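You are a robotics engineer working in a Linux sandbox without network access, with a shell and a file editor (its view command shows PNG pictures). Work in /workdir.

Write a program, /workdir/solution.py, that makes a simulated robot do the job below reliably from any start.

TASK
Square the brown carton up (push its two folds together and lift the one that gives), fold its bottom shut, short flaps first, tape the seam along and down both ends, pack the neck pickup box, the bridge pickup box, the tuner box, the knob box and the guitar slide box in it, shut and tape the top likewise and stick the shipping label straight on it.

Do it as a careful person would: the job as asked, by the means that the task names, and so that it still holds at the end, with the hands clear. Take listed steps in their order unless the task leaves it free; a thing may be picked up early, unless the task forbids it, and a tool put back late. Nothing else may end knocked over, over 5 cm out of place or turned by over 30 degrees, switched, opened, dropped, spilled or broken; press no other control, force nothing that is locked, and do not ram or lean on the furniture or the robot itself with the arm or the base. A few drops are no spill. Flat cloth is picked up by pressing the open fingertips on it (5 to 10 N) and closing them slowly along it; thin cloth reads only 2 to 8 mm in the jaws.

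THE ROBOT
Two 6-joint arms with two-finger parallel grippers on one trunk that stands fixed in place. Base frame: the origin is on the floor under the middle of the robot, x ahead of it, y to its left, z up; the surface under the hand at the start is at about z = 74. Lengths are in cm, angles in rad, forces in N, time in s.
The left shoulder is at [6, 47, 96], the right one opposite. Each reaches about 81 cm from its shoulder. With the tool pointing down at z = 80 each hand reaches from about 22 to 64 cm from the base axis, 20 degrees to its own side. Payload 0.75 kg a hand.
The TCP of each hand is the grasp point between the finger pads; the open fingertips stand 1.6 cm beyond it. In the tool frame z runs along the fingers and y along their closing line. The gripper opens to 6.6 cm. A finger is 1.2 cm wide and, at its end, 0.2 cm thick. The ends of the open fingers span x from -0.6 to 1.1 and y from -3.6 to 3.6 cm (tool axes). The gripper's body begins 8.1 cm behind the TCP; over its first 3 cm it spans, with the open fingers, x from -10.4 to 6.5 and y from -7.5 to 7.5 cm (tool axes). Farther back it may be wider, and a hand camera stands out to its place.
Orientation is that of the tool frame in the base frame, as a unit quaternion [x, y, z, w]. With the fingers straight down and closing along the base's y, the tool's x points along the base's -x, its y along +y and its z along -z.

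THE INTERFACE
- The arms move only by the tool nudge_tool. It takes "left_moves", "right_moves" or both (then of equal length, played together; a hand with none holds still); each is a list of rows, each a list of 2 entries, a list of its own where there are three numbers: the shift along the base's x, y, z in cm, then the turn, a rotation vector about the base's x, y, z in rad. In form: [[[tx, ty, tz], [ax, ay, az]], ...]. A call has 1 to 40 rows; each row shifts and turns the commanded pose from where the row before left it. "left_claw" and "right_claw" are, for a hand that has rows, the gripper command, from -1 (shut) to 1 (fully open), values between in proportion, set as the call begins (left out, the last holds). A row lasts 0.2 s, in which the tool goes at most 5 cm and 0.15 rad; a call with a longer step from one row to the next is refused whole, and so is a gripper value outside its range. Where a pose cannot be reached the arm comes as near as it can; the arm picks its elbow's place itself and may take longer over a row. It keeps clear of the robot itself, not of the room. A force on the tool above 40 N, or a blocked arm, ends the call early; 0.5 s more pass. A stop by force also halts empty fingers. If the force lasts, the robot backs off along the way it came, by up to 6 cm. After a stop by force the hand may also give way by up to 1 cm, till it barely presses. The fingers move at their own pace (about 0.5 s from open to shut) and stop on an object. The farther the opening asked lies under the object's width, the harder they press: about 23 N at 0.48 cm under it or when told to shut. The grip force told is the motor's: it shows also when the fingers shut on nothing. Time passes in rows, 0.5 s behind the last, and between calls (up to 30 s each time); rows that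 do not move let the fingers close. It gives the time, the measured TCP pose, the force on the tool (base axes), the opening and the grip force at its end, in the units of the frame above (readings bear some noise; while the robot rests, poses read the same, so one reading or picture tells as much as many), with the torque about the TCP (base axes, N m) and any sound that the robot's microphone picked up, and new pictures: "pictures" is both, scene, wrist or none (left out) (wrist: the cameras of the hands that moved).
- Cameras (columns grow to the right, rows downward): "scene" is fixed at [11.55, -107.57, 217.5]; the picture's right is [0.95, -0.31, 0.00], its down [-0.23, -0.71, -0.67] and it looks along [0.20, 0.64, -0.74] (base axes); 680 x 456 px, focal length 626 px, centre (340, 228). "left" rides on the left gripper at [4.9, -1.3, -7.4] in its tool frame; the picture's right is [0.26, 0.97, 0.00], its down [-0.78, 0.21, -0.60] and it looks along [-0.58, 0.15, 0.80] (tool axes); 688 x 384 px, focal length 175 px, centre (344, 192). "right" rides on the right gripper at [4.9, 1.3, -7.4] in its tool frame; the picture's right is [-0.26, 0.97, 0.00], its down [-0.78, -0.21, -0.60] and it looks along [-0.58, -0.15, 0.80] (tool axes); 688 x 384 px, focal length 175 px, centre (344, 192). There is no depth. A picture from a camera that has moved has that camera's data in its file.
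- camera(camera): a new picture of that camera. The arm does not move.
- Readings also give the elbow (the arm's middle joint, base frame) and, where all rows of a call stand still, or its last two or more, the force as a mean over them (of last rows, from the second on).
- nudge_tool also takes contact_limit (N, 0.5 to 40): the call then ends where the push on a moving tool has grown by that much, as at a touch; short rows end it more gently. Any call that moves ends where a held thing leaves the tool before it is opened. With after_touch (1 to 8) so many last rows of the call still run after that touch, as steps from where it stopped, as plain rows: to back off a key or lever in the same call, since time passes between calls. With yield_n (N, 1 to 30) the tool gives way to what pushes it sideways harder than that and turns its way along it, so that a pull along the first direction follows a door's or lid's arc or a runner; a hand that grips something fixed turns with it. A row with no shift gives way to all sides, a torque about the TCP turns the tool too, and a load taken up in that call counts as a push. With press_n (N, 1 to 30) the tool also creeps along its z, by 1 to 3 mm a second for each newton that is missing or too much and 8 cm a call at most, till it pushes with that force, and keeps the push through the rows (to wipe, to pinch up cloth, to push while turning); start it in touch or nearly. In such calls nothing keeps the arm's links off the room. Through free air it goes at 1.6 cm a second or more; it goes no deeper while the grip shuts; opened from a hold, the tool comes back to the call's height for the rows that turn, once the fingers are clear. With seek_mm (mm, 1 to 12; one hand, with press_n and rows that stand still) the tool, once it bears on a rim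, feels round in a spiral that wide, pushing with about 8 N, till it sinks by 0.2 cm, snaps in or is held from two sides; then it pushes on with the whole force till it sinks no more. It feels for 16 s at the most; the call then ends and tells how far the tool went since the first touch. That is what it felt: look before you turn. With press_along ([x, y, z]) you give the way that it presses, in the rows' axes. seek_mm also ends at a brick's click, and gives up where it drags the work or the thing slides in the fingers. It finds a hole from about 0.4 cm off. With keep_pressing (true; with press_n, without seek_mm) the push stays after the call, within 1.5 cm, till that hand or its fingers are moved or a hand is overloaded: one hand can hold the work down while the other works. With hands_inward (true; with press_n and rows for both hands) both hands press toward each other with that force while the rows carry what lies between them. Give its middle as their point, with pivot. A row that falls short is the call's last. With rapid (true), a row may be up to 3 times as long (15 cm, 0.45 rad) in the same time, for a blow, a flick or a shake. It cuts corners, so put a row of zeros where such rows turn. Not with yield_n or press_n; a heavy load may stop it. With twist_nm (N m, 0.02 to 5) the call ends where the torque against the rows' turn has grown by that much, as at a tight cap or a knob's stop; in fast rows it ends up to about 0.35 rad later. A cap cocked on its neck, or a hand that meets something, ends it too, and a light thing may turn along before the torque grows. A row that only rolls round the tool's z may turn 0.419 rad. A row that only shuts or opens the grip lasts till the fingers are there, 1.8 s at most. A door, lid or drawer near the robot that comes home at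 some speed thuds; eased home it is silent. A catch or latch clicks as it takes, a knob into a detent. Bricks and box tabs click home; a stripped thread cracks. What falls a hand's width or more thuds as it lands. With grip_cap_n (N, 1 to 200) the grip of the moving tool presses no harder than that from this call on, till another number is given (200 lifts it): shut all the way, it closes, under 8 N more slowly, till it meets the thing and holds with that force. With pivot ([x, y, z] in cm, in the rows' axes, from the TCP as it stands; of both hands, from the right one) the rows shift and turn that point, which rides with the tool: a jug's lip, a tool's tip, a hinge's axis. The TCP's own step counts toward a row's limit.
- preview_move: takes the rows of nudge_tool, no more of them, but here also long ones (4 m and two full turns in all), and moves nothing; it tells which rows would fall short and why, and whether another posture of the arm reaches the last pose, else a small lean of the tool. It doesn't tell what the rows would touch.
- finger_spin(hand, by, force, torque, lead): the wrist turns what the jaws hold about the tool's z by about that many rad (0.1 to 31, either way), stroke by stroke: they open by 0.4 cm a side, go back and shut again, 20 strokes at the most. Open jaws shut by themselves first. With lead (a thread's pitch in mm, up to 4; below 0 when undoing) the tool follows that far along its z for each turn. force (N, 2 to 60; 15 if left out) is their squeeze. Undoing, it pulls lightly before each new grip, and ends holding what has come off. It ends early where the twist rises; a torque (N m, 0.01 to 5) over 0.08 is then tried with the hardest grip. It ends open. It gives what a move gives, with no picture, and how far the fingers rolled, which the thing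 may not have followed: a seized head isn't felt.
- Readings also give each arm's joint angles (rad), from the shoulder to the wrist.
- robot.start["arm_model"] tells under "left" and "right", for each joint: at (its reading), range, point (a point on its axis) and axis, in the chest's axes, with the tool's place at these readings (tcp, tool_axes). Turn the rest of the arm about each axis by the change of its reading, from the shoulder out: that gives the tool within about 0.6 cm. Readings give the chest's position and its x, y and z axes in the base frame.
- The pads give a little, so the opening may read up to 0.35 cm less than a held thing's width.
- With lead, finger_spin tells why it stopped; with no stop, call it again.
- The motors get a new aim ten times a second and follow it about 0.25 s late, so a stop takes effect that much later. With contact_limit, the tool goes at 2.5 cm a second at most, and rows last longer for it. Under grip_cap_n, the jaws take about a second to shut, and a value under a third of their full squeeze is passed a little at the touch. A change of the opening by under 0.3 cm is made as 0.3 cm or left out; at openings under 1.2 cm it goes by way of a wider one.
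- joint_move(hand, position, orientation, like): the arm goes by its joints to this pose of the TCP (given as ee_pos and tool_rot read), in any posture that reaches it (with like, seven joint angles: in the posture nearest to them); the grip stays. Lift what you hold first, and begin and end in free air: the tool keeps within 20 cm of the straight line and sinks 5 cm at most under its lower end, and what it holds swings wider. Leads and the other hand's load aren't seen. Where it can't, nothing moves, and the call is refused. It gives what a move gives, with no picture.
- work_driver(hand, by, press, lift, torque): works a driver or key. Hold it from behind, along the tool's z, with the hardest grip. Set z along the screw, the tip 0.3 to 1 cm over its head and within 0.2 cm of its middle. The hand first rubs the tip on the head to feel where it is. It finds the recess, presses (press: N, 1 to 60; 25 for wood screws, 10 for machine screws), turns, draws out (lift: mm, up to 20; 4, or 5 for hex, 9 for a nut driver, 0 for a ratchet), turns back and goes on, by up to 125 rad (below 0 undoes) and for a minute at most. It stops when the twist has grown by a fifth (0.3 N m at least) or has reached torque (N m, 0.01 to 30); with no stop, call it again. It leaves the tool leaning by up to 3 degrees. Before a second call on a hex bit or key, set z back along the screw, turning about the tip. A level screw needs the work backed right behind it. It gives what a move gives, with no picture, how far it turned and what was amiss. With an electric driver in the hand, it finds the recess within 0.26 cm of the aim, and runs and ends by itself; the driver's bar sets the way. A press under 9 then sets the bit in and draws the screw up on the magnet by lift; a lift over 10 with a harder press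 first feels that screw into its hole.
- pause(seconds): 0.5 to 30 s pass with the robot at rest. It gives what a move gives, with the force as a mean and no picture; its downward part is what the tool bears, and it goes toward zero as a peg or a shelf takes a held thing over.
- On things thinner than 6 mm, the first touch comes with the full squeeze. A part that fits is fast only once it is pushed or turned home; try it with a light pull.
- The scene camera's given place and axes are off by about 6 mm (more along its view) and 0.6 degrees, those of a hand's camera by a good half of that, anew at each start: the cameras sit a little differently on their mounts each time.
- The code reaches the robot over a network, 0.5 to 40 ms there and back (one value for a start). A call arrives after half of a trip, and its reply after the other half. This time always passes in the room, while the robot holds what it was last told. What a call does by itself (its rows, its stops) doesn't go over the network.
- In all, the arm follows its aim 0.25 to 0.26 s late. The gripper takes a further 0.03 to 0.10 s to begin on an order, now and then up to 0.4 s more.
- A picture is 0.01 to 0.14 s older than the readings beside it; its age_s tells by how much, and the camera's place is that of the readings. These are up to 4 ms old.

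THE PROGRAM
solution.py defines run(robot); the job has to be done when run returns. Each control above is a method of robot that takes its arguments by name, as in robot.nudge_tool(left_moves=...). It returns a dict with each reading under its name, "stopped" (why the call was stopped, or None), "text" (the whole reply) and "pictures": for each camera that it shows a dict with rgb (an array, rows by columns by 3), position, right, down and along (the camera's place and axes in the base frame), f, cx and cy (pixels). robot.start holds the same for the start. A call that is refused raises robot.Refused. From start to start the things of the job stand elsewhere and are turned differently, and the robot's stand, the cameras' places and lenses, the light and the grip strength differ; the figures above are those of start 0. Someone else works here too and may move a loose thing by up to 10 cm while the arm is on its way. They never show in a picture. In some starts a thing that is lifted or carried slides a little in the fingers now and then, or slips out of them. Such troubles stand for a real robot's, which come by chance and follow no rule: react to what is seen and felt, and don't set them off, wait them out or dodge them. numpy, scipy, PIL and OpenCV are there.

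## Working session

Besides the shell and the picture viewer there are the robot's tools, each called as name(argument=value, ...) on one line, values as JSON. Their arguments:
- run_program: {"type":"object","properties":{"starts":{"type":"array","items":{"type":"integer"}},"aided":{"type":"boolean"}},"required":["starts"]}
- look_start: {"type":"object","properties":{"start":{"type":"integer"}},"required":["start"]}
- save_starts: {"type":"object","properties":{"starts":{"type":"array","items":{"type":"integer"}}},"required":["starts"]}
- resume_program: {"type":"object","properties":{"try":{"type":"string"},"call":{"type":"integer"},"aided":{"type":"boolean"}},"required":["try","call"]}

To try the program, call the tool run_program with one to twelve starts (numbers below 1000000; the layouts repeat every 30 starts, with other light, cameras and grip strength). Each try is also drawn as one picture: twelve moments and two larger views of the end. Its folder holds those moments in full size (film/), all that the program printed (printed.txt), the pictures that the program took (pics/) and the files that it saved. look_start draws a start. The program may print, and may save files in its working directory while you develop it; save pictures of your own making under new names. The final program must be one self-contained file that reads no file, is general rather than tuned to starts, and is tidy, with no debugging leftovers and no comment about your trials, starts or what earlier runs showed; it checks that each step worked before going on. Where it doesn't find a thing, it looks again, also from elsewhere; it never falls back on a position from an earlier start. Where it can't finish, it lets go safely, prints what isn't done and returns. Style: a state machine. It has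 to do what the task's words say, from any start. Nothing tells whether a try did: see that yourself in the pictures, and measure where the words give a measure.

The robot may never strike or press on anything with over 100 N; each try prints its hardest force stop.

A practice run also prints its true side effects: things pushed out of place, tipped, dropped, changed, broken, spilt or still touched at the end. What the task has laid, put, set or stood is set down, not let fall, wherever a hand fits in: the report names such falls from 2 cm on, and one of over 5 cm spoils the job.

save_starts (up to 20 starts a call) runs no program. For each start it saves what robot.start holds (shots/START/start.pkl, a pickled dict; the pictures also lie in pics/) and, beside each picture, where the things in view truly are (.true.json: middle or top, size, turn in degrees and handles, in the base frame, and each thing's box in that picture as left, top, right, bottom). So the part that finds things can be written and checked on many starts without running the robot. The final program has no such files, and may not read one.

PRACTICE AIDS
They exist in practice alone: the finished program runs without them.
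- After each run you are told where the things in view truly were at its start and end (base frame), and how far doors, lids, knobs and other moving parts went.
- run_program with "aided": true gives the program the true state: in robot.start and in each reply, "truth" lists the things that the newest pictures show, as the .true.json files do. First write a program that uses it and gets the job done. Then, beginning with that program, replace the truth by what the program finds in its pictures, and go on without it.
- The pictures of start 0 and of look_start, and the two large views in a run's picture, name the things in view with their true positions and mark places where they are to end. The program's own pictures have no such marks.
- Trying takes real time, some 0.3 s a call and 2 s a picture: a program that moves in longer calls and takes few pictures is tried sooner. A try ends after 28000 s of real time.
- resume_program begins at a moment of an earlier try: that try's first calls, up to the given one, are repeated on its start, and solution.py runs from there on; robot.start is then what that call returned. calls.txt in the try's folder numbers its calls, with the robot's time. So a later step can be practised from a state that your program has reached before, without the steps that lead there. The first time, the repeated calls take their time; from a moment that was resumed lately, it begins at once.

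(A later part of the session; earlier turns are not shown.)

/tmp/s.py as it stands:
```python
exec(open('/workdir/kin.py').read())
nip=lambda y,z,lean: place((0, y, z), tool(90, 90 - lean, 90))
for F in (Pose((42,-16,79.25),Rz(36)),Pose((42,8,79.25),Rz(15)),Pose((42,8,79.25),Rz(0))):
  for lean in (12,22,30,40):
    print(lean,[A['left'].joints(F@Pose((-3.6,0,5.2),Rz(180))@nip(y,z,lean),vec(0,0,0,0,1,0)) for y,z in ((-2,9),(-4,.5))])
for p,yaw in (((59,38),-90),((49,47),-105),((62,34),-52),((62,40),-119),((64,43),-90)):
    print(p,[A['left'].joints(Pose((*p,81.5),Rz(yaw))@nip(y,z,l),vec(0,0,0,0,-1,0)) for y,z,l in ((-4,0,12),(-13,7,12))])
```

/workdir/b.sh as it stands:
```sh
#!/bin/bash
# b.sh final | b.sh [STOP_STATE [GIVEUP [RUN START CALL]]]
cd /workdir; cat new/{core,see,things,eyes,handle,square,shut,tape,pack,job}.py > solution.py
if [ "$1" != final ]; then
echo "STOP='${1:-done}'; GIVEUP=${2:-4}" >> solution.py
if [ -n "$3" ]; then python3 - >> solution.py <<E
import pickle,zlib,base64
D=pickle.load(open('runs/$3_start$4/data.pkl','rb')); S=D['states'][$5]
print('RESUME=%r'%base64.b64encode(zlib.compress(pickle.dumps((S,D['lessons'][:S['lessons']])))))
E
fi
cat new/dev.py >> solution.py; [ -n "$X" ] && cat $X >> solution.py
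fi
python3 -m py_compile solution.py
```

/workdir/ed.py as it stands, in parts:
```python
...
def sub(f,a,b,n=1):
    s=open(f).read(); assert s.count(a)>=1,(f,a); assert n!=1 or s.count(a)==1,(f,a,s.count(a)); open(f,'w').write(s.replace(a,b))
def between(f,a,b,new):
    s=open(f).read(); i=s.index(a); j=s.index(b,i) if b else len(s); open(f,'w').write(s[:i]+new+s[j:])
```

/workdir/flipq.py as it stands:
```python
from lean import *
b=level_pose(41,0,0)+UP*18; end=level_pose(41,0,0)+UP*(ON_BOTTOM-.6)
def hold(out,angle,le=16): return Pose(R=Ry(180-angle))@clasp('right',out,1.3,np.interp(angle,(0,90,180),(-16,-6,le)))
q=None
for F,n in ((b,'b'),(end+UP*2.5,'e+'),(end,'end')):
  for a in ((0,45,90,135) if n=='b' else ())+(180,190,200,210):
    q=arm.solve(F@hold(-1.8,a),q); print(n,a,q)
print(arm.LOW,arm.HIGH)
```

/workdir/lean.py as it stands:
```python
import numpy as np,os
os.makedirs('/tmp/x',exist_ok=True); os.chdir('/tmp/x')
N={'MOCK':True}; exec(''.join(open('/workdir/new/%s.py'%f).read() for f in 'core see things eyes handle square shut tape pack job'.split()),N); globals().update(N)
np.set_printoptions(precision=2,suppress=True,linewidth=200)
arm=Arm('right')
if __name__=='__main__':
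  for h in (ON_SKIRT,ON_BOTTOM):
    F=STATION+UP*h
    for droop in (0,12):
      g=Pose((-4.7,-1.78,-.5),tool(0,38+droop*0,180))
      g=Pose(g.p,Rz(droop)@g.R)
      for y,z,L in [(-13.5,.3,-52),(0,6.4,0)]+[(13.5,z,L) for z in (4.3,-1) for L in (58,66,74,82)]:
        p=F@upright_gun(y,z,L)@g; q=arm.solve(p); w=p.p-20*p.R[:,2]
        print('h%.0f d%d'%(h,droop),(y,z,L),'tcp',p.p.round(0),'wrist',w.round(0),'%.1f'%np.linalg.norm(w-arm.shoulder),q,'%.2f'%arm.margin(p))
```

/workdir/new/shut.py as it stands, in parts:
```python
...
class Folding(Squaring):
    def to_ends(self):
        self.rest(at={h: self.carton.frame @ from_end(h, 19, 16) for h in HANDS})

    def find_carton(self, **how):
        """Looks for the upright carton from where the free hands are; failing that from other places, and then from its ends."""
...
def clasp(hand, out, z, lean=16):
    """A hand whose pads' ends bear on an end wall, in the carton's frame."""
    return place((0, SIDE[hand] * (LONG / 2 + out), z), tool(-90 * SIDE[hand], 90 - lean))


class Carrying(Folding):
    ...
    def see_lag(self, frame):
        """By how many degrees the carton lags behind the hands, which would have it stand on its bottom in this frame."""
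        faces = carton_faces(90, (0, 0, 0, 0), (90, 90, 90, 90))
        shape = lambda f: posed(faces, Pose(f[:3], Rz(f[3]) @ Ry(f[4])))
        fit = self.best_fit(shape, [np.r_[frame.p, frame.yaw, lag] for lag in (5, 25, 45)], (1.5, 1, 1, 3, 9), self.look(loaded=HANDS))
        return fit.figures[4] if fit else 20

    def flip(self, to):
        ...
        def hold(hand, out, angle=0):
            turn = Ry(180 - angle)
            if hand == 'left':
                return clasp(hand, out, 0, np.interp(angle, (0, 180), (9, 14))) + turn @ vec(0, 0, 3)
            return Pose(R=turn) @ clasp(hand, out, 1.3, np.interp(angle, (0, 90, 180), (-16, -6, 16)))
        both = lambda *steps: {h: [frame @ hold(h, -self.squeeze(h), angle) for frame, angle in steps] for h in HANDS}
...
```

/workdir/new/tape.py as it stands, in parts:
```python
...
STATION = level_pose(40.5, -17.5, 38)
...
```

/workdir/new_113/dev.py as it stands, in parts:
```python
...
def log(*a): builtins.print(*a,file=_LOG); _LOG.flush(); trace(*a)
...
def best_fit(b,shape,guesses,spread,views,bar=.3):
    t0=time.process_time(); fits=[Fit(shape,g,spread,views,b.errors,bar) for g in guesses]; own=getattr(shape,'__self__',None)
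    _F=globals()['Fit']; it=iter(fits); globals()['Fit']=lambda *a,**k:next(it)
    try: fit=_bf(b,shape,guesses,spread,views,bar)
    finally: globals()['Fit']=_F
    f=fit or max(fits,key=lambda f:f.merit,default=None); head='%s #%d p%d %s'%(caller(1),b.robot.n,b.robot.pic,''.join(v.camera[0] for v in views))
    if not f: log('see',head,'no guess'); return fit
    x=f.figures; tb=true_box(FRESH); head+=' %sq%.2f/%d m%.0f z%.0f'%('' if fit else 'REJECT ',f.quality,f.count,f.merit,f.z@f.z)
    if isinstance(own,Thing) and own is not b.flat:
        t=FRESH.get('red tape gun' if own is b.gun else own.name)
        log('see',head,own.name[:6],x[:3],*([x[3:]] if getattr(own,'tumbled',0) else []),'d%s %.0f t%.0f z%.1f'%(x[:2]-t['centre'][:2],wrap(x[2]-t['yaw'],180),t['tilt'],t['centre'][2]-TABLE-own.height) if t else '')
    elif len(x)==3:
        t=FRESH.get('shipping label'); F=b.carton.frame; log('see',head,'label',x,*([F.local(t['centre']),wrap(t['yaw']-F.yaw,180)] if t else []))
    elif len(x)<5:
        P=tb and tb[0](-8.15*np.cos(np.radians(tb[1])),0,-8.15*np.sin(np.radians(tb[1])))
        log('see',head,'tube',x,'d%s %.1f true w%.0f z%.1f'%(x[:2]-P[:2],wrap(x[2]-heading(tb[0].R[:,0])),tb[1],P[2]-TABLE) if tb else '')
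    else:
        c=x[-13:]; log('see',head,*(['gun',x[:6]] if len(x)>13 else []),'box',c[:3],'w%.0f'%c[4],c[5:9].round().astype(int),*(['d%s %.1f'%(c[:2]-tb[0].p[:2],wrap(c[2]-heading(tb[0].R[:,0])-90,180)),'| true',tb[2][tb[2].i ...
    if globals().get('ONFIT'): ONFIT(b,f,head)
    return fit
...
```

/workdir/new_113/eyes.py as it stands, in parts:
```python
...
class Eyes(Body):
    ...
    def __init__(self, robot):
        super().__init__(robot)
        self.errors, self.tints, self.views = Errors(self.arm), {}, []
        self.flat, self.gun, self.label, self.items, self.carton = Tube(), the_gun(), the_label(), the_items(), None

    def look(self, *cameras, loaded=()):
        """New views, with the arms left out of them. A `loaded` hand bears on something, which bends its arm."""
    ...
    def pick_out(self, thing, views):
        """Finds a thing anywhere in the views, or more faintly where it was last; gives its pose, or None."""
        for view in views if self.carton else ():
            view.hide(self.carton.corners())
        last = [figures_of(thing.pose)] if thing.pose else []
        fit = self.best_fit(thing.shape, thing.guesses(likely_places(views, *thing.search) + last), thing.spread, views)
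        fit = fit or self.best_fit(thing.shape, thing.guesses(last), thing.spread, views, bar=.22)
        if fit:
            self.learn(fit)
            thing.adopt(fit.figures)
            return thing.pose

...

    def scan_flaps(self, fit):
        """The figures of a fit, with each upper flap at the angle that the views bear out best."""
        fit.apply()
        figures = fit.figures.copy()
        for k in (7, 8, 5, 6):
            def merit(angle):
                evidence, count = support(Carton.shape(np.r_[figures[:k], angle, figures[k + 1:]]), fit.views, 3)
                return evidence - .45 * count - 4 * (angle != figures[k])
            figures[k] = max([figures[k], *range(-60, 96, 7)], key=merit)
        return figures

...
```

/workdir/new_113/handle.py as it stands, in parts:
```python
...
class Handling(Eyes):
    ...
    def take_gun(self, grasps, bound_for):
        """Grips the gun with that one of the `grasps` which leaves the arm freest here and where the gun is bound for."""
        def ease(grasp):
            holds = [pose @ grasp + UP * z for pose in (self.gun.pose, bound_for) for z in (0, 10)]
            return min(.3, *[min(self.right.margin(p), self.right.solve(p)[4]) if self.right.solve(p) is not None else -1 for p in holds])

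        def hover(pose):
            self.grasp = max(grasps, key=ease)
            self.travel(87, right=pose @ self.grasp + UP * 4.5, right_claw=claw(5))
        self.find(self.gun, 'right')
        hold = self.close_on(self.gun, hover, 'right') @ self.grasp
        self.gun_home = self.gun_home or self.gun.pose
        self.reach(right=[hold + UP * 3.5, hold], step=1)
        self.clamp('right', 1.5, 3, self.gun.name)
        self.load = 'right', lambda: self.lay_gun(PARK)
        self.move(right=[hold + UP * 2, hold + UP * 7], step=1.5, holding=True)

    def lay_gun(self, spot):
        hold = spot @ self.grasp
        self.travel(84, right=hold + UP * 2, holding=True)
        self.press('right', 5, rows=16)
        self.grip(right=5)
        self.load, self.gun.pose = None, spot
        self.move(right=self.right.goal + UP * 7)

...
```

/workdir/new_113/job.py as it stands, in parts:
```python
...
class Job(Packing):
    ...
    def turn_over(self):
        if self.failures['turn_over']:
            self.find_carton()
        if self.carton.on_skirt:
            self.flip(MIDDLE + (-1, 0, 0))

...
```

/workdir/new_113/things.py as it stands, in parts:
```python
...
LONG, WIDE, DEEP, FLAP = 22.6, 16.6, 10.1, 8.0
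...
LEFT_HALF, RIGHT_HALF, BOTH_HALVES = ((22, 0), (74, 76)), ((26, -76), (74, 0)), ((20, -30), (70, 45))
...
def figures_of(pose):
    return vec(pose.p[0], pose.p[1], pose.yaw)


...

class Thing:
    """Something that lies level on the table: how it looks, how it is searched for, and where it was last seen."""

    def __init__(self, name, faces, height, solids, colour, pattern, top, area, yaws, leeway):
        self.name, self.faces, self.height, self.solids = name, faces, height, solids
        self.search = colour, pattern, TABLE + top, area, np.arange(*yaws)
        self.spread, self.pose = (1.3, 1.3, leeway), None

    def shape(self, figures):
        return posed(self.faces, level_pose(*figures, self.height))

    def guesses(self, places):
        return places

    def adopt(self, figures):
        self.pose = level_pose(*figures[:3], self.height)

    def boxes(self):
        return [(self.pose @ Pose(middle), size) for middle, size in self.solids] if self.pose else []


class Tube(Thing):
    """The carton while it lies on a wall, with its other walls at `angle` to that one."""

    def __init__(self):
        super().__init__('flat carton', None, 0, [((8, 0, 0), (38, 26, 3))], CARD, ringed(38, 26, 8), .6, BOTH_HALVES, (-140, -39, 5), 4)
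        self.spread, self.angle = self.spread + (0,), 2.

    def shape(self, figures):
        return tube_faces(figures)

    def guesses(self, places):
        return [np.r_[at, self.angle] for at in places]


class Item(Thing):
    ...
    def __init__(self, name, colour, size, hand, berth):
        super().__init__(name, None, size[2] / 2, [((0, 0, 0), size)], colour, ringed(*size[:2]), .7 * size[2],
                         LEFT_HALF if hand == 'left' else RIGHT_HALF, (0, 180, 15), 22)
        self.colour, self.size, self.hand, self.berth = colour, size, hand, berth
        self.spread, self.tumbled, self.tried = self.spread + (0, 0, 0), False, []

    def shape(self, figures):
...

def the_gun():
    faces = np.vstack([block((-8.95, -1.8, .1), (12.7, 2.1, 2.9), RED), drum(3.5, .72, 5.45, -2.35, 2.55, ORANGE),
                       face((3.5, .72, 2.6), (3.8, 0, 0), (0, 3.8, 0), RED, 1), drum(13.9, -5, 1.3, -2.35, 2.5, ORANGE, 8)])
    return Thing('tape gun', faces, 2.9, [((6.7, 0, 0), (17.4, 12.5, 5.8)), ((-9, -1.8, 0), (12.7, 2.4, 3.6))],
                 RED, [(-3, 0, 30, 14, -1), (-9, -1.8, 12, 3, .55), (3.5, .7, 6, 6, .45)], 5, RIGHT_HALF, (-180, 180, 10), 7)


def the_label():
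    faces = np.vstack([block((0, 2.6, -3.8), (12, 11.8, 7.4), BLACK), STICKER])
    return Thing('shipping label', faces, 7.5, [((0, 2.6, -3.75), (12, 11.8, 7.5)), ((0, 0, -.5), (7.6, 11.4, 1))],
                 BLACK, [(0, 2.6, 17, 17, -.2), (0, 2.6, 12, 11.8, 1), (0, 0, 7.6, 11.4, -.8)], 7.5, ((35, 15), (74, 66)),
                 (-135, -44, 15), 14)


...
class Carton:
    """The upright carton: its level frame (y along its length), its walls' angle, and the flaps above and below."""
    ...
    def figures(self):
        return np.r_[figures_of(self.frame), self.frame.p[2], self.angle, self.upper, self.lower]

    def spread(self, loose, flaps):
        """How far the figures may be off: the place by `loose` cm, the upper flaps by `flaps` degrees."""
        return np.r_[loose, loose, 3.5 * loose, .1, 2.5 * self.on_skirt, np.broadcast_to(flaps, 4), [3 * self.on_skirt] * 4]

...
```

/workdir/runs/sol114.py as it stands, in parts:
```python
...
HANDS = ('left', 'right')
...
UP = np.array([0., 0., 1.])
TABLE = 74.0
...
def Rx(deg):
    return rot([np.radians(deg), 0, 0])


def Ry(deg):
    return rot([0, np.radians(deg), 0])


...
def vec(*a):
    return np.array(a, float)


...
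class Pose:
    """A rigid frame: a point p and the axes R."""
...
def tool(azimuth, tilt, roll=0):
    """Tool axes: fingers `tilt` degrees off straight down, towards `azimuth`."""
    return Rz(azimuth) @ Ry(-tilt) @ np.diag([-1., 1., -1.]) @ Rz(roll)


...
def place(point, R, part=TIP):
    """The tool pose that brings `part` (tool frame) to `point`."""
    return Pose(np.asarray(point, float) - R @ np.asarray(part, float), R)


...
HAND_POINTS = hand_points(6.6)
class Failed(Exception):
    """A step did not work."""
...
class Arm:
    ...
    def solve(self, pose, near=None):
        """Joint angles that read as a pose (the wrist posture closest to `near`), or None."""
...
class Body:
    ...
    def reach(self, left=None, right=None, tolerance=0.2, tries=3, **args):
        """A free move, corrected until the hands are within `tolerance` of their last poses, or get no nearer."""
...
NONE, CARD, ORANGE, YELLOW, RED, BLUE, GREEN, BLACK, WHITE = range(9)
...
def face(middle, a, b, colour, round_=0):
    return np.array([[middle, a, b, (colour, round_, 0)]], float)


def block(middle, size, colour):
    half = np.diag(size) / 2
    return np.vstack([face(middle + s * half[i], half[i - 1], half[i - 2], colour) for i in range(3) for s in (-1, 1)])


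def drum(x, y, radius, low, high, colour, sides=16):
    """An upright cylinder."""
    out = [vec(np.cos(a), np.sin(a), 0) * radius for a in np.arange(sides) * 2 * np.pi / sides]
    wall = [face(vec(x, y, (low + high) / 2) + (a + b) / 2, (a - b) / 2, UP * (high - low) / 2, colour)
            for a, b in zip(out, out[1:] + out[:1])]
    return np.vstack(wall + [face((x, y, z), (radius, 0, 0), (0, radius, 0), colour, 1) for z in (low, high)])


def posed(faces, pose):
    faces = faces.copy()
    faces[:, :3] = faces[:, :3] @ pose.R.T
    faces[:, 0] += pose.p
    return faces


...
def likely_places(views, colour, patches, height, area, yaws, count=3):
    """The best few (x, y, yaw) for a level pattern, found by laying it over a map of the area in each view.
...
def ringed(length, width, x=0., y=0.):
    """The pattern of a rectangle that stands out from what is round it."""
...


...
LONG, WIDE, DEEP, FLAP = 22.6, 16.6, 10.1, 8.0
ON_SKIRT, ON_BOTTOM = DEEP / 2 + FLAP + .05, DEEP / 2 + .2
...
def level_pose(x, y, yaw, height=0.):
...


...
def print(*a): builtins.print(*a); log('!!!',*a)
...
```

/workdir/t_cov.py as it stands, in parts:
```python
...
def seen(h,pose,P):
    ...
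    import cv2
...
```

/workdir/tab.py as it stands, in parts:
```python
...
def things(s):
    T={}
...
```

```bash
cd /workdir; for s in 37 48 50 52 60 62 63 64 65 67 75; do echo "== $s"; awk '/===== turn_over/{f=1} /===== open_top/{f=0} f' runs/114_start$s/log.txt | cut -c1-200 | head -7; done; python3 flipq.py
```

```text
== 37
===== turn_over call 244 t 396.5 cpu 16
see close_in:1546 #252 p101 lrs q0.69/518 m80 z5 box [ 40.7 -17.8  37.7] w90 [86 85 90 89] d[-0.5 -0.2] 0.0 | true t0 w90 [90 90 90 90] z0.0
see see_lag:1573 #261 p104 lrs q0.37/551 m14 z6 box [42.7 -0.4 91.4] w5 [] d[-0.4 -0.8] -86.7 | true t10 w90 [0 0 ? ?] z95.9
see open_out:1554 #268 p107 lrs q0.55/644 m66 z2 box [40.6  0.4  0.3] w90 [-1  1  3 -1] d[-0.6  0. ] -0.0 | true t0 w90 [0 0 ? 0] z-0.0
== 48
===== turn_over call 263 t 414.6 cpu 19
see close_in:1546 #271 p112 lrs q0.75/421 m77 z3 box [ 40.7 -17.8  35.8] w90 [90 88 91 88] d[0.1 0.2] -0.2 | true t0 w90 [90 90 90 90] z0.1
see see_lag:1573 #282 p115 lrs REJECT q0.35/525 m8 z7 box [41.3 -0.6 92.4] w36 [] d[ 0.1 -0.8] -85.1 | true t32 w90 [0 0 ? ?] z91.6
see open_out:1554 #289 p118 lrs q0.58/524 m58 z6 box [39.7  0.4  0. ] w90 [-1 -1  2 -1] d[0.1 0.4] -0.2 | true t0 w90 [0 1 ? ?] z-0.0
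== 50
===== turn_over call 249 t 401.5 cpu 17
see close_in:1546 #257 p101 lrs q0.71/522 m86 z4 box [ 40.5 -18.2  36.3] w91 [98 86 84 91] d[-0.2 -0.3] -0.6 | true t0 w90 [90 90 90 90] z0.0
see see_lag:1573 #268 p104 lrs q0.37/548 m13 z9 box [41.4 -0.7 92.7] w34 [] d[-0.2 -1. ] -86.7 | true t30 w90 [0 -0 0 ?] z92.9
   at failure p107 [41.4  0.1 91.7] y3.2 t8 w90 [0 -0 0 ?] ['turn_over:1974', 'flip:1592', 'move:350', 'follow:265']
!!! turn_over: the right hand cannot reach [ 40. -11.  87.]
===== turn_over call 279 t 456.1 cpu 18
see find_carton:1420 #282 p110 lrs REJECT q0.03/348 m-38 z1 box [ 39.7 -18.6  37.9] w92 [98 86 88 89] d[ -3.7 -18.9] 34.3 | true t0 w90 [1 ? 0 0] z-7.9
== 52
===== turn_over call 241 t 400.8 cpu 16
see close_in:1546 #249 p101 lrs q0.67/576 m85 z3 box [ 40.4 -17.9  35.1] w90 [107  93  85  85] d[-0.4 -0.4] -0.7 | true t0 w90 [90 90 90 90] z0.0
see see_lag:1573 #258 p104 lrs q0.39/528 m14 z10 box [41.2 -0.6 92.5] w46 [] d[-0.2 -1.3] -85.3 | true t46 w90 [0 2 -0 1] z101.0
   at failure p107 [41.   0.4 91.6] y2.3 t24 w90 [0 2 -0 1] ['turn_over:1974', 'flip:1592', 'move:350', 'follow:265']
!!! turn_over: the right hand cannot reach [ 40. -11.  88.]
===== turn_over call 269 t 453.9 cpu 17
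see find_carton:1420 #272 p110 lrs REJECT q0.04/296 m-32 z1 box [ 40.9 -18.2  39.1] w91 [107  93  88  89] d[ 11.5 -18.1] 39.0 | true t32 w90 [1 ? ? 0] z-7.2
== 60
===== turn_over call 260 t 420.1 cpu 19
see close_in:1546 #268 p106 lrs q0.67/546 m81 z4 box [ 40.4 -18.2  37. ] w90 [90 97 87 88] d[ 0.  -0.2] -0.4 | true t0 w90 [90 90 90 90] z0.0
see see_lag:1573 #279 p109 lrs q0.39/528 m16 z7 box [42.  -0.3 92.6] w32 [] d[-0.2 -0.8] -86.1 | true t28 w90 [0 -0 0 1] z91.1
   at failure p112 [41.9  0.2 91.7] y2.3 t8 w90 [0 -0 0 1] ['turn_over:1974', 'flip:1592', 'move:350', 'follow:265']
!!! turn_over: the right hand cannot reach [ 40. -11.  88.]
===== turn_over call 290 t 474.7 cpu 20
see find_carton:1420 #293 p115 lrs REJECT q0.04/323 m-34 z1 box [ 39.4 -18.5  38.2] w90 [90 97 89 92] d[ 10.5 -18.7] 42.8 | true t22 w90 [1 ? 0 0] z-7.8
== 62
===== turn_over call 247 t 410.8 cpu 16
see close_in:1546 #255 p101 lrs q0.69/438 m68 z6 box [ 40.8 -18.   36.6] w90 [93 86 83 90] d[-0.  0.] -0.5 | true t0 w90 [90 90 90 90] z0.0
see see_lag:1573 #264 p104 lrs REJECT q0.36/488 m9 z5 box [40.7 -0.8 91.9] w37 [] d[-1.2 -1. ] -86.4 | true t32 w90 [0 -0 ? ?] z90.7
see open_out:1554 #271 p107 lrs q0.61/502 m63 z2 box [40.2  0.2 -0.7] w90 [0 0 2 1] d[-0.1  0.3] -0.3 | true t0 w90 [0 -0 ? ?] z-0.0
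== 63
===== turn_over call 244 t 405.5 cpu 17
see close_in:1546 #252 p101 lrs q0.68/535 m82 z5 box [ 40.7 -18.   37.1] w91 [98 95 83 88] d[-0.2  0. ] 0.1 | true t0 w90 [90 90 90 90] z0.1
see see_lag:1573 #262 p104 lrs REJECT q0.34/521 m8 z5 box [43.3  0.1 91.7] w2 [] d[0.3 0. ] -86.0 | true t9 w90 [0 0 ? ?] z91.4
see open_out:1554 #269 p107 lrs q0.57/535 m58 z1 box [40.5  0.5  0.8] w90 [-3 -1  2  1] d[-0.2  0.3] 0.1 | true t0 w90 [0 0 0 1] z-0.0
== 64
===== turn_over call 245 t 394.2 cpu 17
see close_in:1546 #253 p101 lrs q0.69/511 m81 z3 box [ 40.6 -17.4  35.3] w91 [97 93 88 89] d[ 0. -0.] -0.1 | true t0 w90 [90 90 90 90] z0.0
see see_lag:1573 #264 p104 lrs REJECT q0.35/495 m8 z5 box [42.5 -0.2 92.2] w20 [] d[-0.1 -0.5] -86.2 | true t16 w90 [-0 0 1 -0] z93.6
see open_out:1554 #271 p107 lrs q0.58/544 m61 z5 box [40.5  0.6  1. ] w90 [ 0 -2  3 -1] d[0.  0.2] -0.2 | true t0 w90 [-0 0 1 -0] z-0.0
== 65
===== turn_over call 261 t 424.1 cpu 17
see close_in:1546 #269 p106 lrs q0.64/535 m72 z6 box [ 40.7 -18.1  36.8] w90 [96 86 91 85] d[ 0.1 -0.1] 0.2 | true t0 w90 [90 90 90 90] z0.0
see see_lag:1573 #279 p109 lrs q0.36/605 m14 z5 box [42.8  0.4 92.3] w6 [] d[0.1 0. ] -85.0 | true t10 w90 [0 0 ? ?] z94.7
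see open_out:1554 #286 p112 lrs q0.56/571 m60 z1 box [41.2  0.2  1.1] w90 [ 0 -1  3  1] d[0.1 0.1] 0.3 | true t0 w90 [0 0 0 ?] z-0.0
== 67
===== turn_over call 243 t 396.5 cpu 16
see close_in:1546 #251 p101 lrs q0.67/462 m68 z4 box [ 40.9 -17.8  37.6] w91 [94 94 84 87] d[-0.4 -0.2] -0.2 | true t0 w90 [90 90 90 90] z0.1
see see_lag:1573 #262 p104 lrs q0.40/487 m19 z5 box [42.1 -0.2 92. ] w20 [] d[-0.5 -0.6] -86.0 | true t15 w90 [0 0 1 ?] z94.9
see open_out:1554 #269 p107 lrs q0.61/532 m66 z2 box [40.2  0.3  0.3] w90 [-1 -2  1  0] d[-0.3  0.1] -0.5 | true t0 w90 [0 0 ? 0] z0.0
== 75
===== turn_over call 241 t 397.0 cpu 17
see close_in:1546 #249 p101 lrs q0.67/490 m73 z3 box [ 40.5 -18.2  36.2] w90 [97 96 86 94] d[-0.1 -0.3] -0.5 | true t0 w90 [90 90 90 90] z0.0
see see_lag:1573 #258 p104 lrs REJECT q0.36/538 m9 z11 box [40.8 -0.4 92.9] w37 [] d[-0.2 -0.7] -85.1 | true t34 w90 [0 -0 0 ?] z96.9
see open_out:1554 #265 p107 lrs q0.61/496 m62 z5 box [39.7  0.1  0.6] w90 [-2 -1  3  0] d[ 0.  -0.1] -0.6 | true t0 w90 [0 1 ? 1] z0.0
b 0 [0.44 0.5  1.95 1.73 1.07 0.72]
b 45 [ 0.46  0.53  2.02  2.01  1.14 -0.27]
b 90 [ 0.44  0.6   1.98  2.04  1.29 -1.08]
b 135 [ 0.4   0.59  1.86  1.8   1.31 -1.69]
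b 180 [ 0.45  0.42  1.94  1.69  1.06 -2.33]
b 190 [ 0.46  0.4   1.99  1.76  1.02 -2.55]
b 200 [ 0.48  0.38  2.04  1.84  1.   -2.79]
b 210 [ 0.49  0.37  2.08  1.93  0.99 -3.03]
e+ 180 [ 0.45  0.71  1.92  1.83  1.11 -2.63]
e+ 190 [ 0.46  0.7   1.97  1.91  1.09 -2.85]
e+ 200 [ 0.48  0.69  2.01  1.99  1.09 -3.09]
e+ 210 [ 0.49  0.69  2.05  2.08  1.11 -3.32]
end 180 [ 0.45  0.79  1.89  1.85  1.12 -2.68]
end 190 [ 0.46  0.77  1.94  1.93  1.11 -2.91]
end 200 [ 0.48  0.77  1.98  2.02  1.12 -3.14]
end 210 [ 0.49  0.77  2.02  2.1   1.14 -3.37]
[-3.05 -1.81  0.04 -3.05 -1.83 -3.05] [3.05 1.22 3.11 3.05 2.2  3.05]
```

```bash
cd /workdir; cp -r new new_114; cat > flipq.py <<'E'
from lean import *
st=STATION+UP*ON_SKIRT; b=level_pose(41,0,0)+UP*18; end=level_pose(41,0,0)+UP*(ON_BOTTOM-.6)
def hold(out,angle,d=20):
    return place(Ry(180-angle)@vec(0,-LONG/2-out,1.3),Ry(180+d-angle)@tool(90,90-np.interp(angle-d,(0,90,180),(-16,-6,16))))
for d in (0,20):
  q=None
  for F,n in ((st,'st'),(b,'b'),(end,'end')):
    for a in {'st':(0,),'b':(0,45,90,135,180,200,218),'end':(180,200,218)}[n]:
      for out in ((2.5,-1.8) if n=='st' else (-1.8,)):
        P=F@hold(out,a,d); q=arm.solve(P,q); pts=P(HAND_POINTS); print(d,n,a,out,q,'low %.1f'%(pts[:,2].min()-74),'minx %.1f'%pts[:,0].min())
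E
python3 flipq.py
```

```text
0 st 0 2.5 [0.04 1.07 0.98 1.   1.95 0.89] low 4.2 minx 46.1
0 st 0 -1.8 [0.11 0.98 1.16 1.01 1.85 0.84] low 4.2 minx 43.5
0 b 0 -1.8 [0.44 0.5  1.95 1.73 1.07 0.72] low 9.1 minx 33.5
0 b 45 -1.8 [ 0.46  0.53  2.02  2.01  1.14 -0.27] low 9.2 minx 33.4
0 b 90 -1.8 [ 0.44  0.6   1.98  2.04  1.29 -1.08] low 10.5 minx 34.0
0 b 135 -1.8 [ 0.4   0.59  1.86  1.8   1.31 -1.69] low 12.5 minx 35.5
0 b 180 -1.8 [ 0.45  0.42  1.94  1.69  1.06 -2.33] low 15.5 minx 33.5
0 b 200 -1.8 [ 0.48  0.38  2.04  1.84  1.   -2.79] low 14.8 minx 31.4
0 b 218 -1.8 [ 0.51  0.37  2.12  2.01  0.99 -3.23] low 14.5 minx 29.3
0 end 180 -1.8 [ 0.45  0.79  1.89  1.85  1.12 -2.68] low 2.1 minx 33.5
0 end 200 -1.8 [ 0.48  0.77  1.98  2.02  1.12 -3.14] low 1.4 minx 31.4
0 end 218 -1.8 [ 0.51  0.78  2.04  2.17  1.16 -3.56] low 1.1 minx 29.3
20 st 0 2.5 [0.06 1.15 0.82 0.99 2.06 1.29] low 3.8 minx 46.4
20 st 0 -1.8 [0.12 1.05 1.04 0.99 1.95 1.22] low 3.8 minx 43.7
20 b 0 -1.8 [0.42 0.55 1.87 1.64 1.16 1.12] low 8.7 minx 34.0
20 b 45 -1.8 [0.45 0.51 1.99 1.9  1.08 0.17] low 8.6 minx 33.0
20 b 90 -1.8 [ 0.45  0.56  2.01  2.05  1.23 -0.72] low 10.5 minx 33.1
20 b 135 -1.8 [ 0.41  0.6   1.91  1.91  1.33 -1.42] low 11.2 minx 34.8
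20 b 180 -1.8 [ 0.42  0.5   1.89  1.71  1.2  -2.03] low 14.0 minx 33.8
20 b 200 -1.8 [ 0.45  0.42  1.96  1.7   1.06 -2.34] low 15.4 minx 33.1
20 b 218 -1.8 [ 0.48  0.38  2.04  1.84  1.   -2.75] low 14.6 minx 31.2
20 end 180 -1.8 [ 0.42  0.86  1.82  1.81  1.25 -2.33] low 0.6 minx 33.8
20 end 200 -1.8 [ 0.45  0.78  1.91  1.86  1.12 -2.69] low 2.0 minx 33.1
20 end 218 -1.8 [ 0.48  0.77  1.99  2.01  1.12 -3.11] low 1.2 minx 31.2
```

```bash
cd /workdir; cat > e115.py <<'E'
from ed import *
sub('shut.py',"(1.5, 1, 1, 3, 9), self.look(loaded=HANDS))","(1.5, 1, 1, 3, 9), self.look(loaded=HANDS), .22)")
sub('shut.py',"""            return Pose(R=turn) @ clasp(hand, out, 1.3, np.interp(angle, (0, 90, 180), (-16, -6, 16)))""",
"""            return Pose(R=Ry(192 - angle)) @ clasp(hand, out, 0, np.interp(angle, (0, 95, 180), (-16, -6, 16))) + turn @ vec(0, 0, 1.3)""")
sub('eyes.py','''    def scan_flaps(self, fit):''','''    def see_stance(self):
        """Finds the carton with one end shut, and whether that end is up or down."""
        views = self.look()
        places = likely_places(views, CARD, ringed(WIDE, LONG), TABLE + 15, BOTH_HALVES, np.arange(-60, 61, 15), 2)
        stances = [Carton(level_pose(*at, height), [upper] * 4, [90 - upper] * 4)
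                   for at in places + [figures_of(self.carton.frame)] for height, upper in ((ON_SKIRT, 90), (ON_BOTTOM, 0))]
        fit = self.best_fit(Carton.shape, [stance.figures() for stance in stances], stances[0].spread(2, 3), views)
        if not fit:
            raise Failed('the carton is not to be seen standing')
        on_skirt = fit.figures[5] > 45
        self.carton = stances[not on_skirt]
        self.carton.adopt(fit.figures)

    def scan_flaps(self, fit):''')
sub('job.py',"""        if self.failures['turn_over']:
            self.find_carton()
""","""        if self.failures['turn_over']:
            self.to_ends()
            self.see_stance()
""")
between('things.py','def the_gun():','def the_label():','''class Gun(Thing):
    """The tape gun on its side. Once `tumbled`, it may lie propped on something."""

    def __init__(self):
        faces = np.vstack([block((-8.95, -1.8, .1), (12.7, 2.1, 2.9), RED), drum(3.5, .72, 5.45, -2.35, 2.55, ORANGE),
                           face((3.5, .72, 2.6), (3.8, 0, 0), (0, 3.8, 0), RED, 1), drum(13.9, -5, 1.3, -2.35, 2.5, ORANGE, 8)])
        pattern = [(-3, 0, 30, 14, -1), (-9, -1.8, 12, 3, .55), (3.5, .7, 6, 6, .45)]
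        super().__init__('tape gun', faces, 2.9, [((6.7, 0, 0), (17.4, 12.5, 5.8)), ((-9, -1.8, 0), (12.7, 2.4, 3.6))],
                         RED, pattern, 5, RIGHT_HALF, (-180, 180, 10), 7)

    def leeway(self):
        return super().leeway() + ((.9, 7, 7) if self.tumbled else (0, 0, 0))

    def guesses(self, places):
        return [np.r_[at, lift, pitch, 0] for at in places for lift, pitch in ((0, 0), (1, 10), (1.5, -8))[:1 + 2 * self.tumbled]]

    def placed(self, figures):
        return super().placed(figures) @ Pose((0, 0, figures[3]), Ry(figures[4]) @ Rx(figures[5]))


''')
between('things.py','class Thing:','class Tube(Thing):','''class Thing:
    """Something that lies on the table: how it looks, how it is searched for, and where it was last seen.

    Its figures begin with (x, y, yaw). It counts as `tumbled` from when it is gripped until it has been set down.
    """

    def __init__(self, name, faces, height, solids, colour, pattern, top, area, yaws, twist):
        self.name, self.faces, self.height, self.solids, self.twist = name, faces, height, solids, twist
        self.search = colour, pattern, TABLE + top, area, np.arange(*yaws)
        self.pose, self.tumbled = None, False

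    def leeway(self):
        """How far the figures may lie from a guess."""
        return 1.3, 1.3, self.twist

    def guesses(self, places):
        return places

    def placed(self, figures):
        return level_pose(*figures[:3], self.height)

    def shape(self, figures):
        return posed(self.faces, self.placed(figures))

    def adopt(self, figures):
        self.pose = self.placed(figures)

    def boxes(self):
        return [(self.pose @ Pose(middle), size) for middle, size in self.solids] if self.pose else []


''')
sub('things.py','''        self.spread, self.angle = self.spread + (0,), 2.
''','''        self.angle = 2.

    def leeway(self):
        return super().leeway() + (0,)
''')
sub('things.py','''        self.colour, self.size, self.hand, self.berth = colour, size, hand, berth
        self.spread, self.tumbled, self.tried = self.spread + (0, 0, 0), False, []
''','''        self.colour, self.size, self.hand, self.berth, self.tried = colour, size, hand, berth, []

    def leeway(self):
        return super().leeway() + (0, 0, 0)
''')
sub('eyes.py','the_gun()','Gun()')
sub('eyes.py','thing.spread','thing.leeway()',0)
sub('handle.py',"""        self.reach(right=[hold + UP * 3.5, hold], step=1)
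""","""        self.gun.tumbled = True
        self.reach(right=[hold + UP * 3.5, hold], step=1)
""")
sub('handle.py',"self.load, self.gun.pose = None, spot","self.load, self.gun.pose, self.gun.tumbled = None, spot, False")
sub('dev.py',"*([x[3:]] if getattr(own,'tumbled',0) else [])","*([x[3:]] if own.tumbled else [])")
sub('dev.py',"    elif len(x)<5:","    elif len(x)==5: log('see',head,'lag',x,tb and tb[2])\n    elif len(x)<5:")
E
python3 e115.py; grep -n "\.spread\b" new/*.py | cut -c1-120; ./b.sh done 3; python3 mock.py 6; grep -n "=====\|!!!" runs/114_start66/log.txt | head -20; cat runs/114_start66/log.txt | sed -n 8,30p | cut -c1-170
```

```text
new/eyes.py:118:        guess, spread = carton.figures(), carton.spread(1.3, 9)
new/eyes.py:123:            fit = self.best_fit(carton.shape, [np.r_[p, guess[3:]] for p in places], carton.spread(2, 14
new/eyes.py:125:            fit = self.best_fit(carton.shape, [self.scan_flaps(fit)], carton.spread(.5, 5), views)
new/eyes.py:139:        fit = self.best_fit(Carton.shape, [stance.figures() for stance in stances], stances[0].spread(2,
new/see.py:197:        self.prior, self.spread = np.r_[guess, mean], np.asarray(spread, float)[self.free]
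new/see.py:198:        self.scale = block_diag(np.diag(self.spread), np.linalg.cholesky(self.slack))
new/see.py:277:        own = self.information[:n, :n] + np.diag(self.spread ** -2)
new/tape.py:33:        spread = np.r_[.5, .3, .4, 2, 4, 2, carton.spread(.6, (0, 0, 2, 2))]
!!! giving up: something lies beside the folds
mock: near shipping label left ['push_flat:1318', 'close_on:1073'] [54.  38.2 77.4] 1.4
mock: near shipping label left ['close_on:1073', 'hover:1331'] [49.3 37.9 82.8] 1.4
mock: near table left ['close_on:1073', 'hover:1331'] [49.2 38.  77.1]
bring_to_bench: something lies beside the folds
mock: near shipping label left ['close_on:1073', 'hover:1331'] [49.3 37.9 82.8] 1.4
mock: near table left ['close_on:1073', 'hover:1331'] [49.2 38.  77.1]
mock: near table right ['close_on:1073', 'hover:1331'] [36.5  2.2 78.1]
bring_to_bench: something lies beside the folds
mock: near shipping label left ['close_on:1073', 'hover:1331'] [49.3 37.9 82.8] 1.4
mock: near table left ['close_on:1073', 'hover:1331'] [49.2 38.  77.1]
mock: near table right ['close_on:1073', 'hover:1331'] [36.5  2.2 78.1]
bring_to_bench: something lies beside the folds
mock: near shipping label left ['close_on:1073', 'hover:1331'] [49.3 37.9 82.8] 1.4
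mock: near table left ['close_on:1073', 'hover:1331'] [49.2 38.  77.1]
mock: near table right ['close_on:1073', 'hover:1331'] [36.5  2.2 78.1]
END bring_to_bench {'bring_to_bench': 3}
mock ok 77 calls 193 s
1:===== survey call 0 t 0.0 cpu 0
11:===== park_gun call 7 t 7.2 cpu 2
16:!!! park_gun: stopped in row 7 (right hand): the held thing left the tool; the commanded pose is now the measured one
17:===== park_gun call 24 t 33.6 cpu 3
22:!!! park_gun: the right hand did not get the tape gun
23:===== park_gun call 39 t 58.7 cpu 5
28:!!! park_gun: the right hand did not get the tape gun
29:===== park_gun call 56 t 84.8 cpu 6
34:!!! giving up: the right hand did not get the tape gun
see survey:1888 #5 p5 rsl q0.71/57 m11 z1 knob b [ 46.3  62.8 157.9] d[-1.2  0.7] -0 t0 z-0.0
see survey:1888 #5 p5 rsl q0.60/85 m12 z1 guitar [ 41.3 -28.4  85.7] d[-0.6  0.2] -0 t0 z0.0
wall 73.5
===== park_gun call 7 t 7.2 cpu 2
see find:1037 #9 p9 sr q0.69/172 m29 z0 tape g [ 45.6 -13.9   5.5] 
see close_on:1046 #12 p11 sr q0.63/323 m44 z2 tape g [ 45.7 -13.9   5.3] d[-0.5  0.4] 0 t0 z0.0
STOP 17 move_gun:1147>lay_gun:1139 stopped in row 7 (right hand): the held thing left the tool; the commanded pose is now the measured one
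   at failure p14 [47.2 18.2 74.6] y-19.9 t0 w2 [0 -0 0 0] ['park_gun:1893', 'move_gun:1147', 'lay_gun:1139', 'travel:388', 'move:355', 'nudge:333']
!!! park_gun: stopped in row 7 (right hand): the held thing left the tool; the commanded pose is now the measured one
===== park_gun call 24 t 33.6 cpu 3
see find:1037 #26 p16 sr q0.62/193 m26 z1 tape g [ 48.6 -23.4  -0.3] 
see close_on:1046 #29 p18 sr REJECT q0.31/316 m1 z3 tape g [ 48.7 -23.5   0.3] d[0.1 0.8] -2 t11 z1.1
see close_on:1046 #29 p18 sr q0.31/316 m11 z3 tape g [ 48.7 -23.5   0.3] d[0.1 0.8] -2 t11 z1.1
   at failure p21 [47.3 18.3 74.7] y-19.8 t0 w2 [? -0 0 ?] ['park_gun:1893', 'move_gun:1146', 'take_gun:1133', 'clamp:423']
!!! park_gun: the right hand did not get the tape gun
===== park_gun call 39 t 58.7 cpu 5
see find:1037 #41 p23 sr q0.63/194 m27 z1 tape g [ 48.9 -23.1   4.1] 
see close_on:1046 #44 p25 sr REJECT q0.31/323 m-0 z4 tape g [ 48.9 -23.3   5.1] d[0.1 0.7] -1 t11 z1.1
see close_on:1046 #44 p25 sr q0.31/323 m10 z4 tape g [ 48.9 -23.3   5.1] d[0.1 0.7] -1 t11 z1.1
   at failure p28 [47.3 18.3 74.7] y-19.8 t0 w2 [? -0 0 ?] ['park_gun:1893', 'move_gun:1146', 'take_gun:1133', 'clamp:423']
!!! park_gun: the right hand did not get the tape gun
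===== park_gun call 56 t 84.8 cpu 6
see find:1037 #58 p30 sr q0.65/190 m28 z1 tape g [ 48.9 -22.8   8.6] 
```

```bash
cd /workdir; python3 mock.py 0 | tail -8; cat > /tmp/x1.py <<'E'
def SETUP(b): b.gun.tumbled=True
E
X=/tmp/x1.py ./b.sh clear_bench 3 114 66 24; ls runs | tail -3
```

```text
mock: near tape gun right ['flip:1626', 'close_in:1586'] [ 48.2 -59.6  82.6] 1.5
mock: near carton right ['open_top:2020', 'splay_shorts:1538'] [ 37.1 -14.1  93.4] 1.4
mock: near tape gun right ['close_on:1073', 'hover:1169'] [ 47.6 -61.2  80.7] 1.3
mock: platform right ['run_tape:1715', 'on_wall:1690'] [23.3  5.5 90.3] 1.3802161460715183
mock: near tape gun right ['shift:1603', 'close_in:1586'] [ 47.6 -56.9  80.9] 1.2
mock: near carton right ['put_label:2051', 'stick_label:1849'] [39.6 -1.4 87.6] 1.2
END done {'square_up': 1, 'pack_boxes': 0}
mock ok 418 calls 956 s
sol112.py
sol113.py
sol114.py
```

resume_program(try="114_start66", call=24, aided=true)

```text
start 66: the program ran to its end; ended at 62 s after 17 calls; force stops 0; side effects: none; picture: runs/115_start66/film.png
truly, at the start (base frame, cm): neck pickup box middle [37.1, 64.0, 75.8], turned -155.0 degrees; brown carton inside top [45.8, 27.3, 82.3], turned -110.0 degrees; bridge pickup box middle [42.1, 54.1, 75.8], turned -170.0 degrees; tuner box middle [29.5, 49.9, 75.7], turned 92.0 degrees; knob box middle [47.5, 62.1, 75.3], turned 158.0 degrees; guitar slide box middle [41.9, -28.6, 75.5], turned 86.0 degrees; shipping label middle [54.3, 48.0, 81.5], turned -90.0 degrees; brown carton right bottom flap middle [35.3, 10.8, 74.5], turned to -0.0 degrees (shut 90.0, open 0.0); brown carton back bottom flap middle [36.0, 13.8, 75.1], turned to 0.0 degrees (shut 90.0, open 0.0); brown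 carton right wall middle [43.5, 7.9, 74.5], turned to 2.0 degrees (shut 90.0, open 0.0); brown carton back wall middle [44.5, 10.7, 75.1], turned to 178.0 degrees (shut 90.0, open 0.0); red tape gun middle [46.2, -14.3, 76.9], turned 5.0 degrees; brown carton right top flap middle [51.7, 4.9, 74.5], turned to -0.0 degrees (shut 90.0, open 0.0); brown carton left bottom flap middle [42.8, 31.6, 74.8], turned to 0.0 degrees (shut 90.0, open 0.0); brown carton back top flap middle [53.1, 7.6, 75.1], turned to 0.0 degrees (shut 90.0, open 0.0); brown carton front bottom flap middle [41.4, 28.9, 74.2], turned to 0.0 degrees (shut 90.0, open 0.0)
truly, at the end (base frame, cm): neck pickup box middle [37.1, 64.0, 75.8], turned -155.0 degrees; brown carton inside top [45.8, 27.3, 82.3], turned -110.0 degrees; bridge pickup box middle [42.1, 54.1, 75.8], turned -170.0 degrees; tuner box middle [29.5, 49.9, 75.7], turned 92.0 degrees; knob box middle [47.5, 62.1, 75.3], turned 158.0 degrees; guitar slide box middle [41.9, -28.6, 75.5], turned 86.0 degrees; shipping label middle [54.3, 48.0, 81.5], turned -90.0 degrees; brown carton left bottom flap middle [42.8, 31.6, 74.8], turned to 0.0 degrees (shut 90.0, open 0.0); brown carton front bottom flap middle [41.4, 28.9, 74.2], turned to 0.0 degrees (shut 90.0, open 0.0); brown carton left wall middle [51.0, 28.6, 74.8], turned to 2.0 degrees (shut 90.0, open 0.0); red tape gun middle [52.1, -63.5, 76.9], turned -50.0 degrees; label feeder middle [56.9, 48.0, 77.7], turned -90.0 degrees; brown carton back bottom flap middle [36.0, 13.8, 75.1], turned to 0.0 degrees (shut 90.0, open 0.0); brown carton left top flap middle [59.2, 25.6, 74.8], turned to 0.0 degrees (shut 90.0, open 0.0); brown carton right bottom flap middle [35.3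, 10.8, 74.5], turned to -0.0 degrees (shut 90.0, open 0.0); brown carton back wall middle [44.5, 10.7, 75.1], turned to 178.0 degrees (shut 90.0, open 0.0)
truly, parts that move: brown carton right bottom flap turns from 90 (shut) to 0 (open) degrees: -0 at the start, -0 to -0 on the way, -0 at the end; brown carton back bottom flap turns from 90 (shut) to 0 (open) degrees: 0 at the start, 0 to 0 on the way, 0 at the end; brown carton right wall turns from 90 (shut) to 0 (open) degrees: 2 at the start, 2 to 2 on the way, 2 at the end; brown carton back wall turns from 90 (shut) to 0 (open) degrees: 178 at the start, 178 to 178 on the way, 178 at the end; brown carton right top flap turns from 90 (shut) to 0 (open) degrees: -0 at the start, -0 to -0 on the way, -0 at the end; brown carton left bottom flap turns from 90 (shut) to 0 (open) degrees: 0 at the start, 0 to 0 on the way, 0 at the end; brown carton back top flap turns from 90 (shut) to 0 (open) degrees: 0 at the start, 0 to 0 on the way, 0 at the end; brown carton front bottom flap turns from 90 (shut) to 0 (open) degrees: 0 at the start, 0 to 0 on the way, 0 at the end
END clear_bench {}
```

```bash
cd /workdir; cut -c1-190 runs/115_start66/log.txt; cat > /tmp/x1.py <<'E'
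def SETUP(b): b.failures['turn_over']=1
E
X=/tmp/x1.py ./b.sh open_top 3 114 50 279
```

```text
===== park_gun call 24 t 33.6 cpu 0
see find:1065 #26 p4 sr q0.66/202 m30 z2 tape g [ 48.4 -23.8   2.1] [ 0.7  6.2 -8.2] 
see close_on:1074 #29 p6 sr q0.61/291 m37 z2 tape g [ 48.2 -23.9   1.7] [ 1.1  7.  -8.2] d[-0.4  0.4] -0 t11 z1.1
see move_gun:1190 #40 p8 sr q0.76/247 m48 z0 tape g [ 52.  -63.4 -49.9] d[-0.1  0.1] 0 t0 z0.0
===== clear_bench call 41 t 61.8 cpu 3
END clear_bench 61.8 cpu 3 {}
```

resume_program(try="114_start50", call=279, aided=true)

```text
start 50: the program ran to its end; ended at 462 s after 4 calls; force stops 0; side effects: none; picture: runs/116_start50/film.png
truly, at the start (base frame, cm): neck pickup box middle [61.3, 25.1, 75.8], turned 71.0 degrees; brown carton inside top [39.3, 19.0, 82.3], turned -90.0 degrees; bridge pickup box middle [41.0, 36.4, 75.8], turned -109.0 degrees; tuner box middle [43.0, 59.7, 75.7], turned 71.0 degrees; knob box middle [35.0, 47.9, 75.3], turned 54.0 degrees; guitar slide box middle [44.0, -37.3, 75.5], turned -134.0 degrees; shipping label middle [54.3, 43.0, 81.5], turned -90.0 degrees; brown carton back bottom flap middle [34.7, 3.0, 75.1], turned to 0.0 degrees (shut 90.0, open 0.0); brown carton right bottom flap middle [35.1, 0.0, 74.5], turned to -0.0 degrees (shut 90.0, open 0.0); brown carton back wall middle [43.8, 3.0, 75.1], turned to 178.0 degrees (shut 90.0, open 0.0); brown carton right wall middle [43.8, 0.0, 74.5], turned to 2.0 degrees (shut 90.0, open 0.0); brown carton front bottom flap middle [34.7, 19.0, 74.2], turned to 0.0 degrees (shut 90.0, open 0.0); brown carton left bottom flap middle [35.0, 22.0, 74.8], turned to 0.0 degrees (shut 90.0, open 0.0); brown carton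 back top flap middle [52.9, 3.0, 75.1], turned to 0.0 degrees (shut 90.0, open 0.0); brown carton right top flap middle [52.5, 0.0, 74.5], turned to -0.0 degrees (shut 90.0, open 0.0); brown carton left wall middle [43.8, 22.0, 74.8], turned to 2.0 degrees (shut 90.0, open 0.0)
truly, at the end (base frame, cm): brown carton middle [51.7, 0.9, 79.2], turned -86.0 degrees; neck pickup box middle [61.5, 25.0, 75.8], turned 74.0 degrees; bridge pickup box middle [41.0, 36.4, 75.8], turned -109.0 degrees; tuner box middle [43.0, 59.7, 75.7], turned 71.0 degrees; knob box middle [35.0, 47.9, 75.3], turned 54.0 degrees; guitar slide box middle [44.0, -37.3, 75.5], turned -134.0 degrees; shipping label middle [54.3, 43.0, 81.5], turned -90.0 degrees; brown carton back top flap middle [35.4, -0.2, 88.4], turned to 0.2 degrees (shut 90.0, open 0.0); brown carton right top flap middle [44.2, -10.8, 88.0], turned to 0.2 degrees (shut 90.0, open 0.0); brown carton left top flap middle [42.8, 11.4, 88.0], turned to 0.8 degrees (shut 90.0, open 0.0); brown carton back wall middle [35.3, -0.2, 79.2], turned to 90.2 degrees (shut 90.0, open 0.0); brown carton front top flap middle [51.7, 0.9, 88.4], turned to 0.0 degrees (shut 90.0, open 0.0); brown carton right wall middle [44.2, -10.8, 79.2], turned to 89.8 degrees (shut 90.0, open 0.0); brown carton left wall middle [42.8, 11.5, 79.2], turned to 89.8 degrees (shut 90.0, open 0.0); brown carton back bottom flap middle [39.4, 0.1, 74.2], turned to 90.1 degrees (shut 90.0, open 0.0); brown carton left bottom flap middle [43.1, 7.4, 74.5], turned to 89.8 degrees (shut 90.0, open 0.0)
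truly, parts that move: brown carton back bottom flap turns from 90 (shut) to 0 (open) degrees: 0 at the start, 0 to 90.3 on the way, 90.1 at the end; brown carton right bottom flap turns from 90 (shut) to 0 (open) degrees: -0 at the start, -22 to 101.3 on the way, 89.8 at the end; brown carton back wall turns from 90 (shut) to 0 (open) degrees: 178 at the start, 45 to 178 on the way, 90.2 at the end; brown carton right wall turns from 90 (shut) to 0 (open) degrees: 2 at the start, 2 to 135 on the way, 89.8 at the end; brown carton front bottom flap turns from 90 (shut) to 0 (open) degrees: 0 at the start, -0.1 to 90.3 on the way, 90.1 at the end; brown carton left bottom flap turns from 90 (shut) to 0 (open) degrees: 0 at the start, -21.5 to 111.6 on the way, 89.8 at the end; brown carton back top flap turns from 90 (shut) to 0 (open) degrees: 0 at the start, 0 to 2.3 on the way, 0.2 at the end; brown carton right top flap turns from 90 (shut) to 0 (open) degrees: -0 at the start, -0 to 0.2 on the way, 0.2 at the end
END open_top {'turn_over': 1}
```

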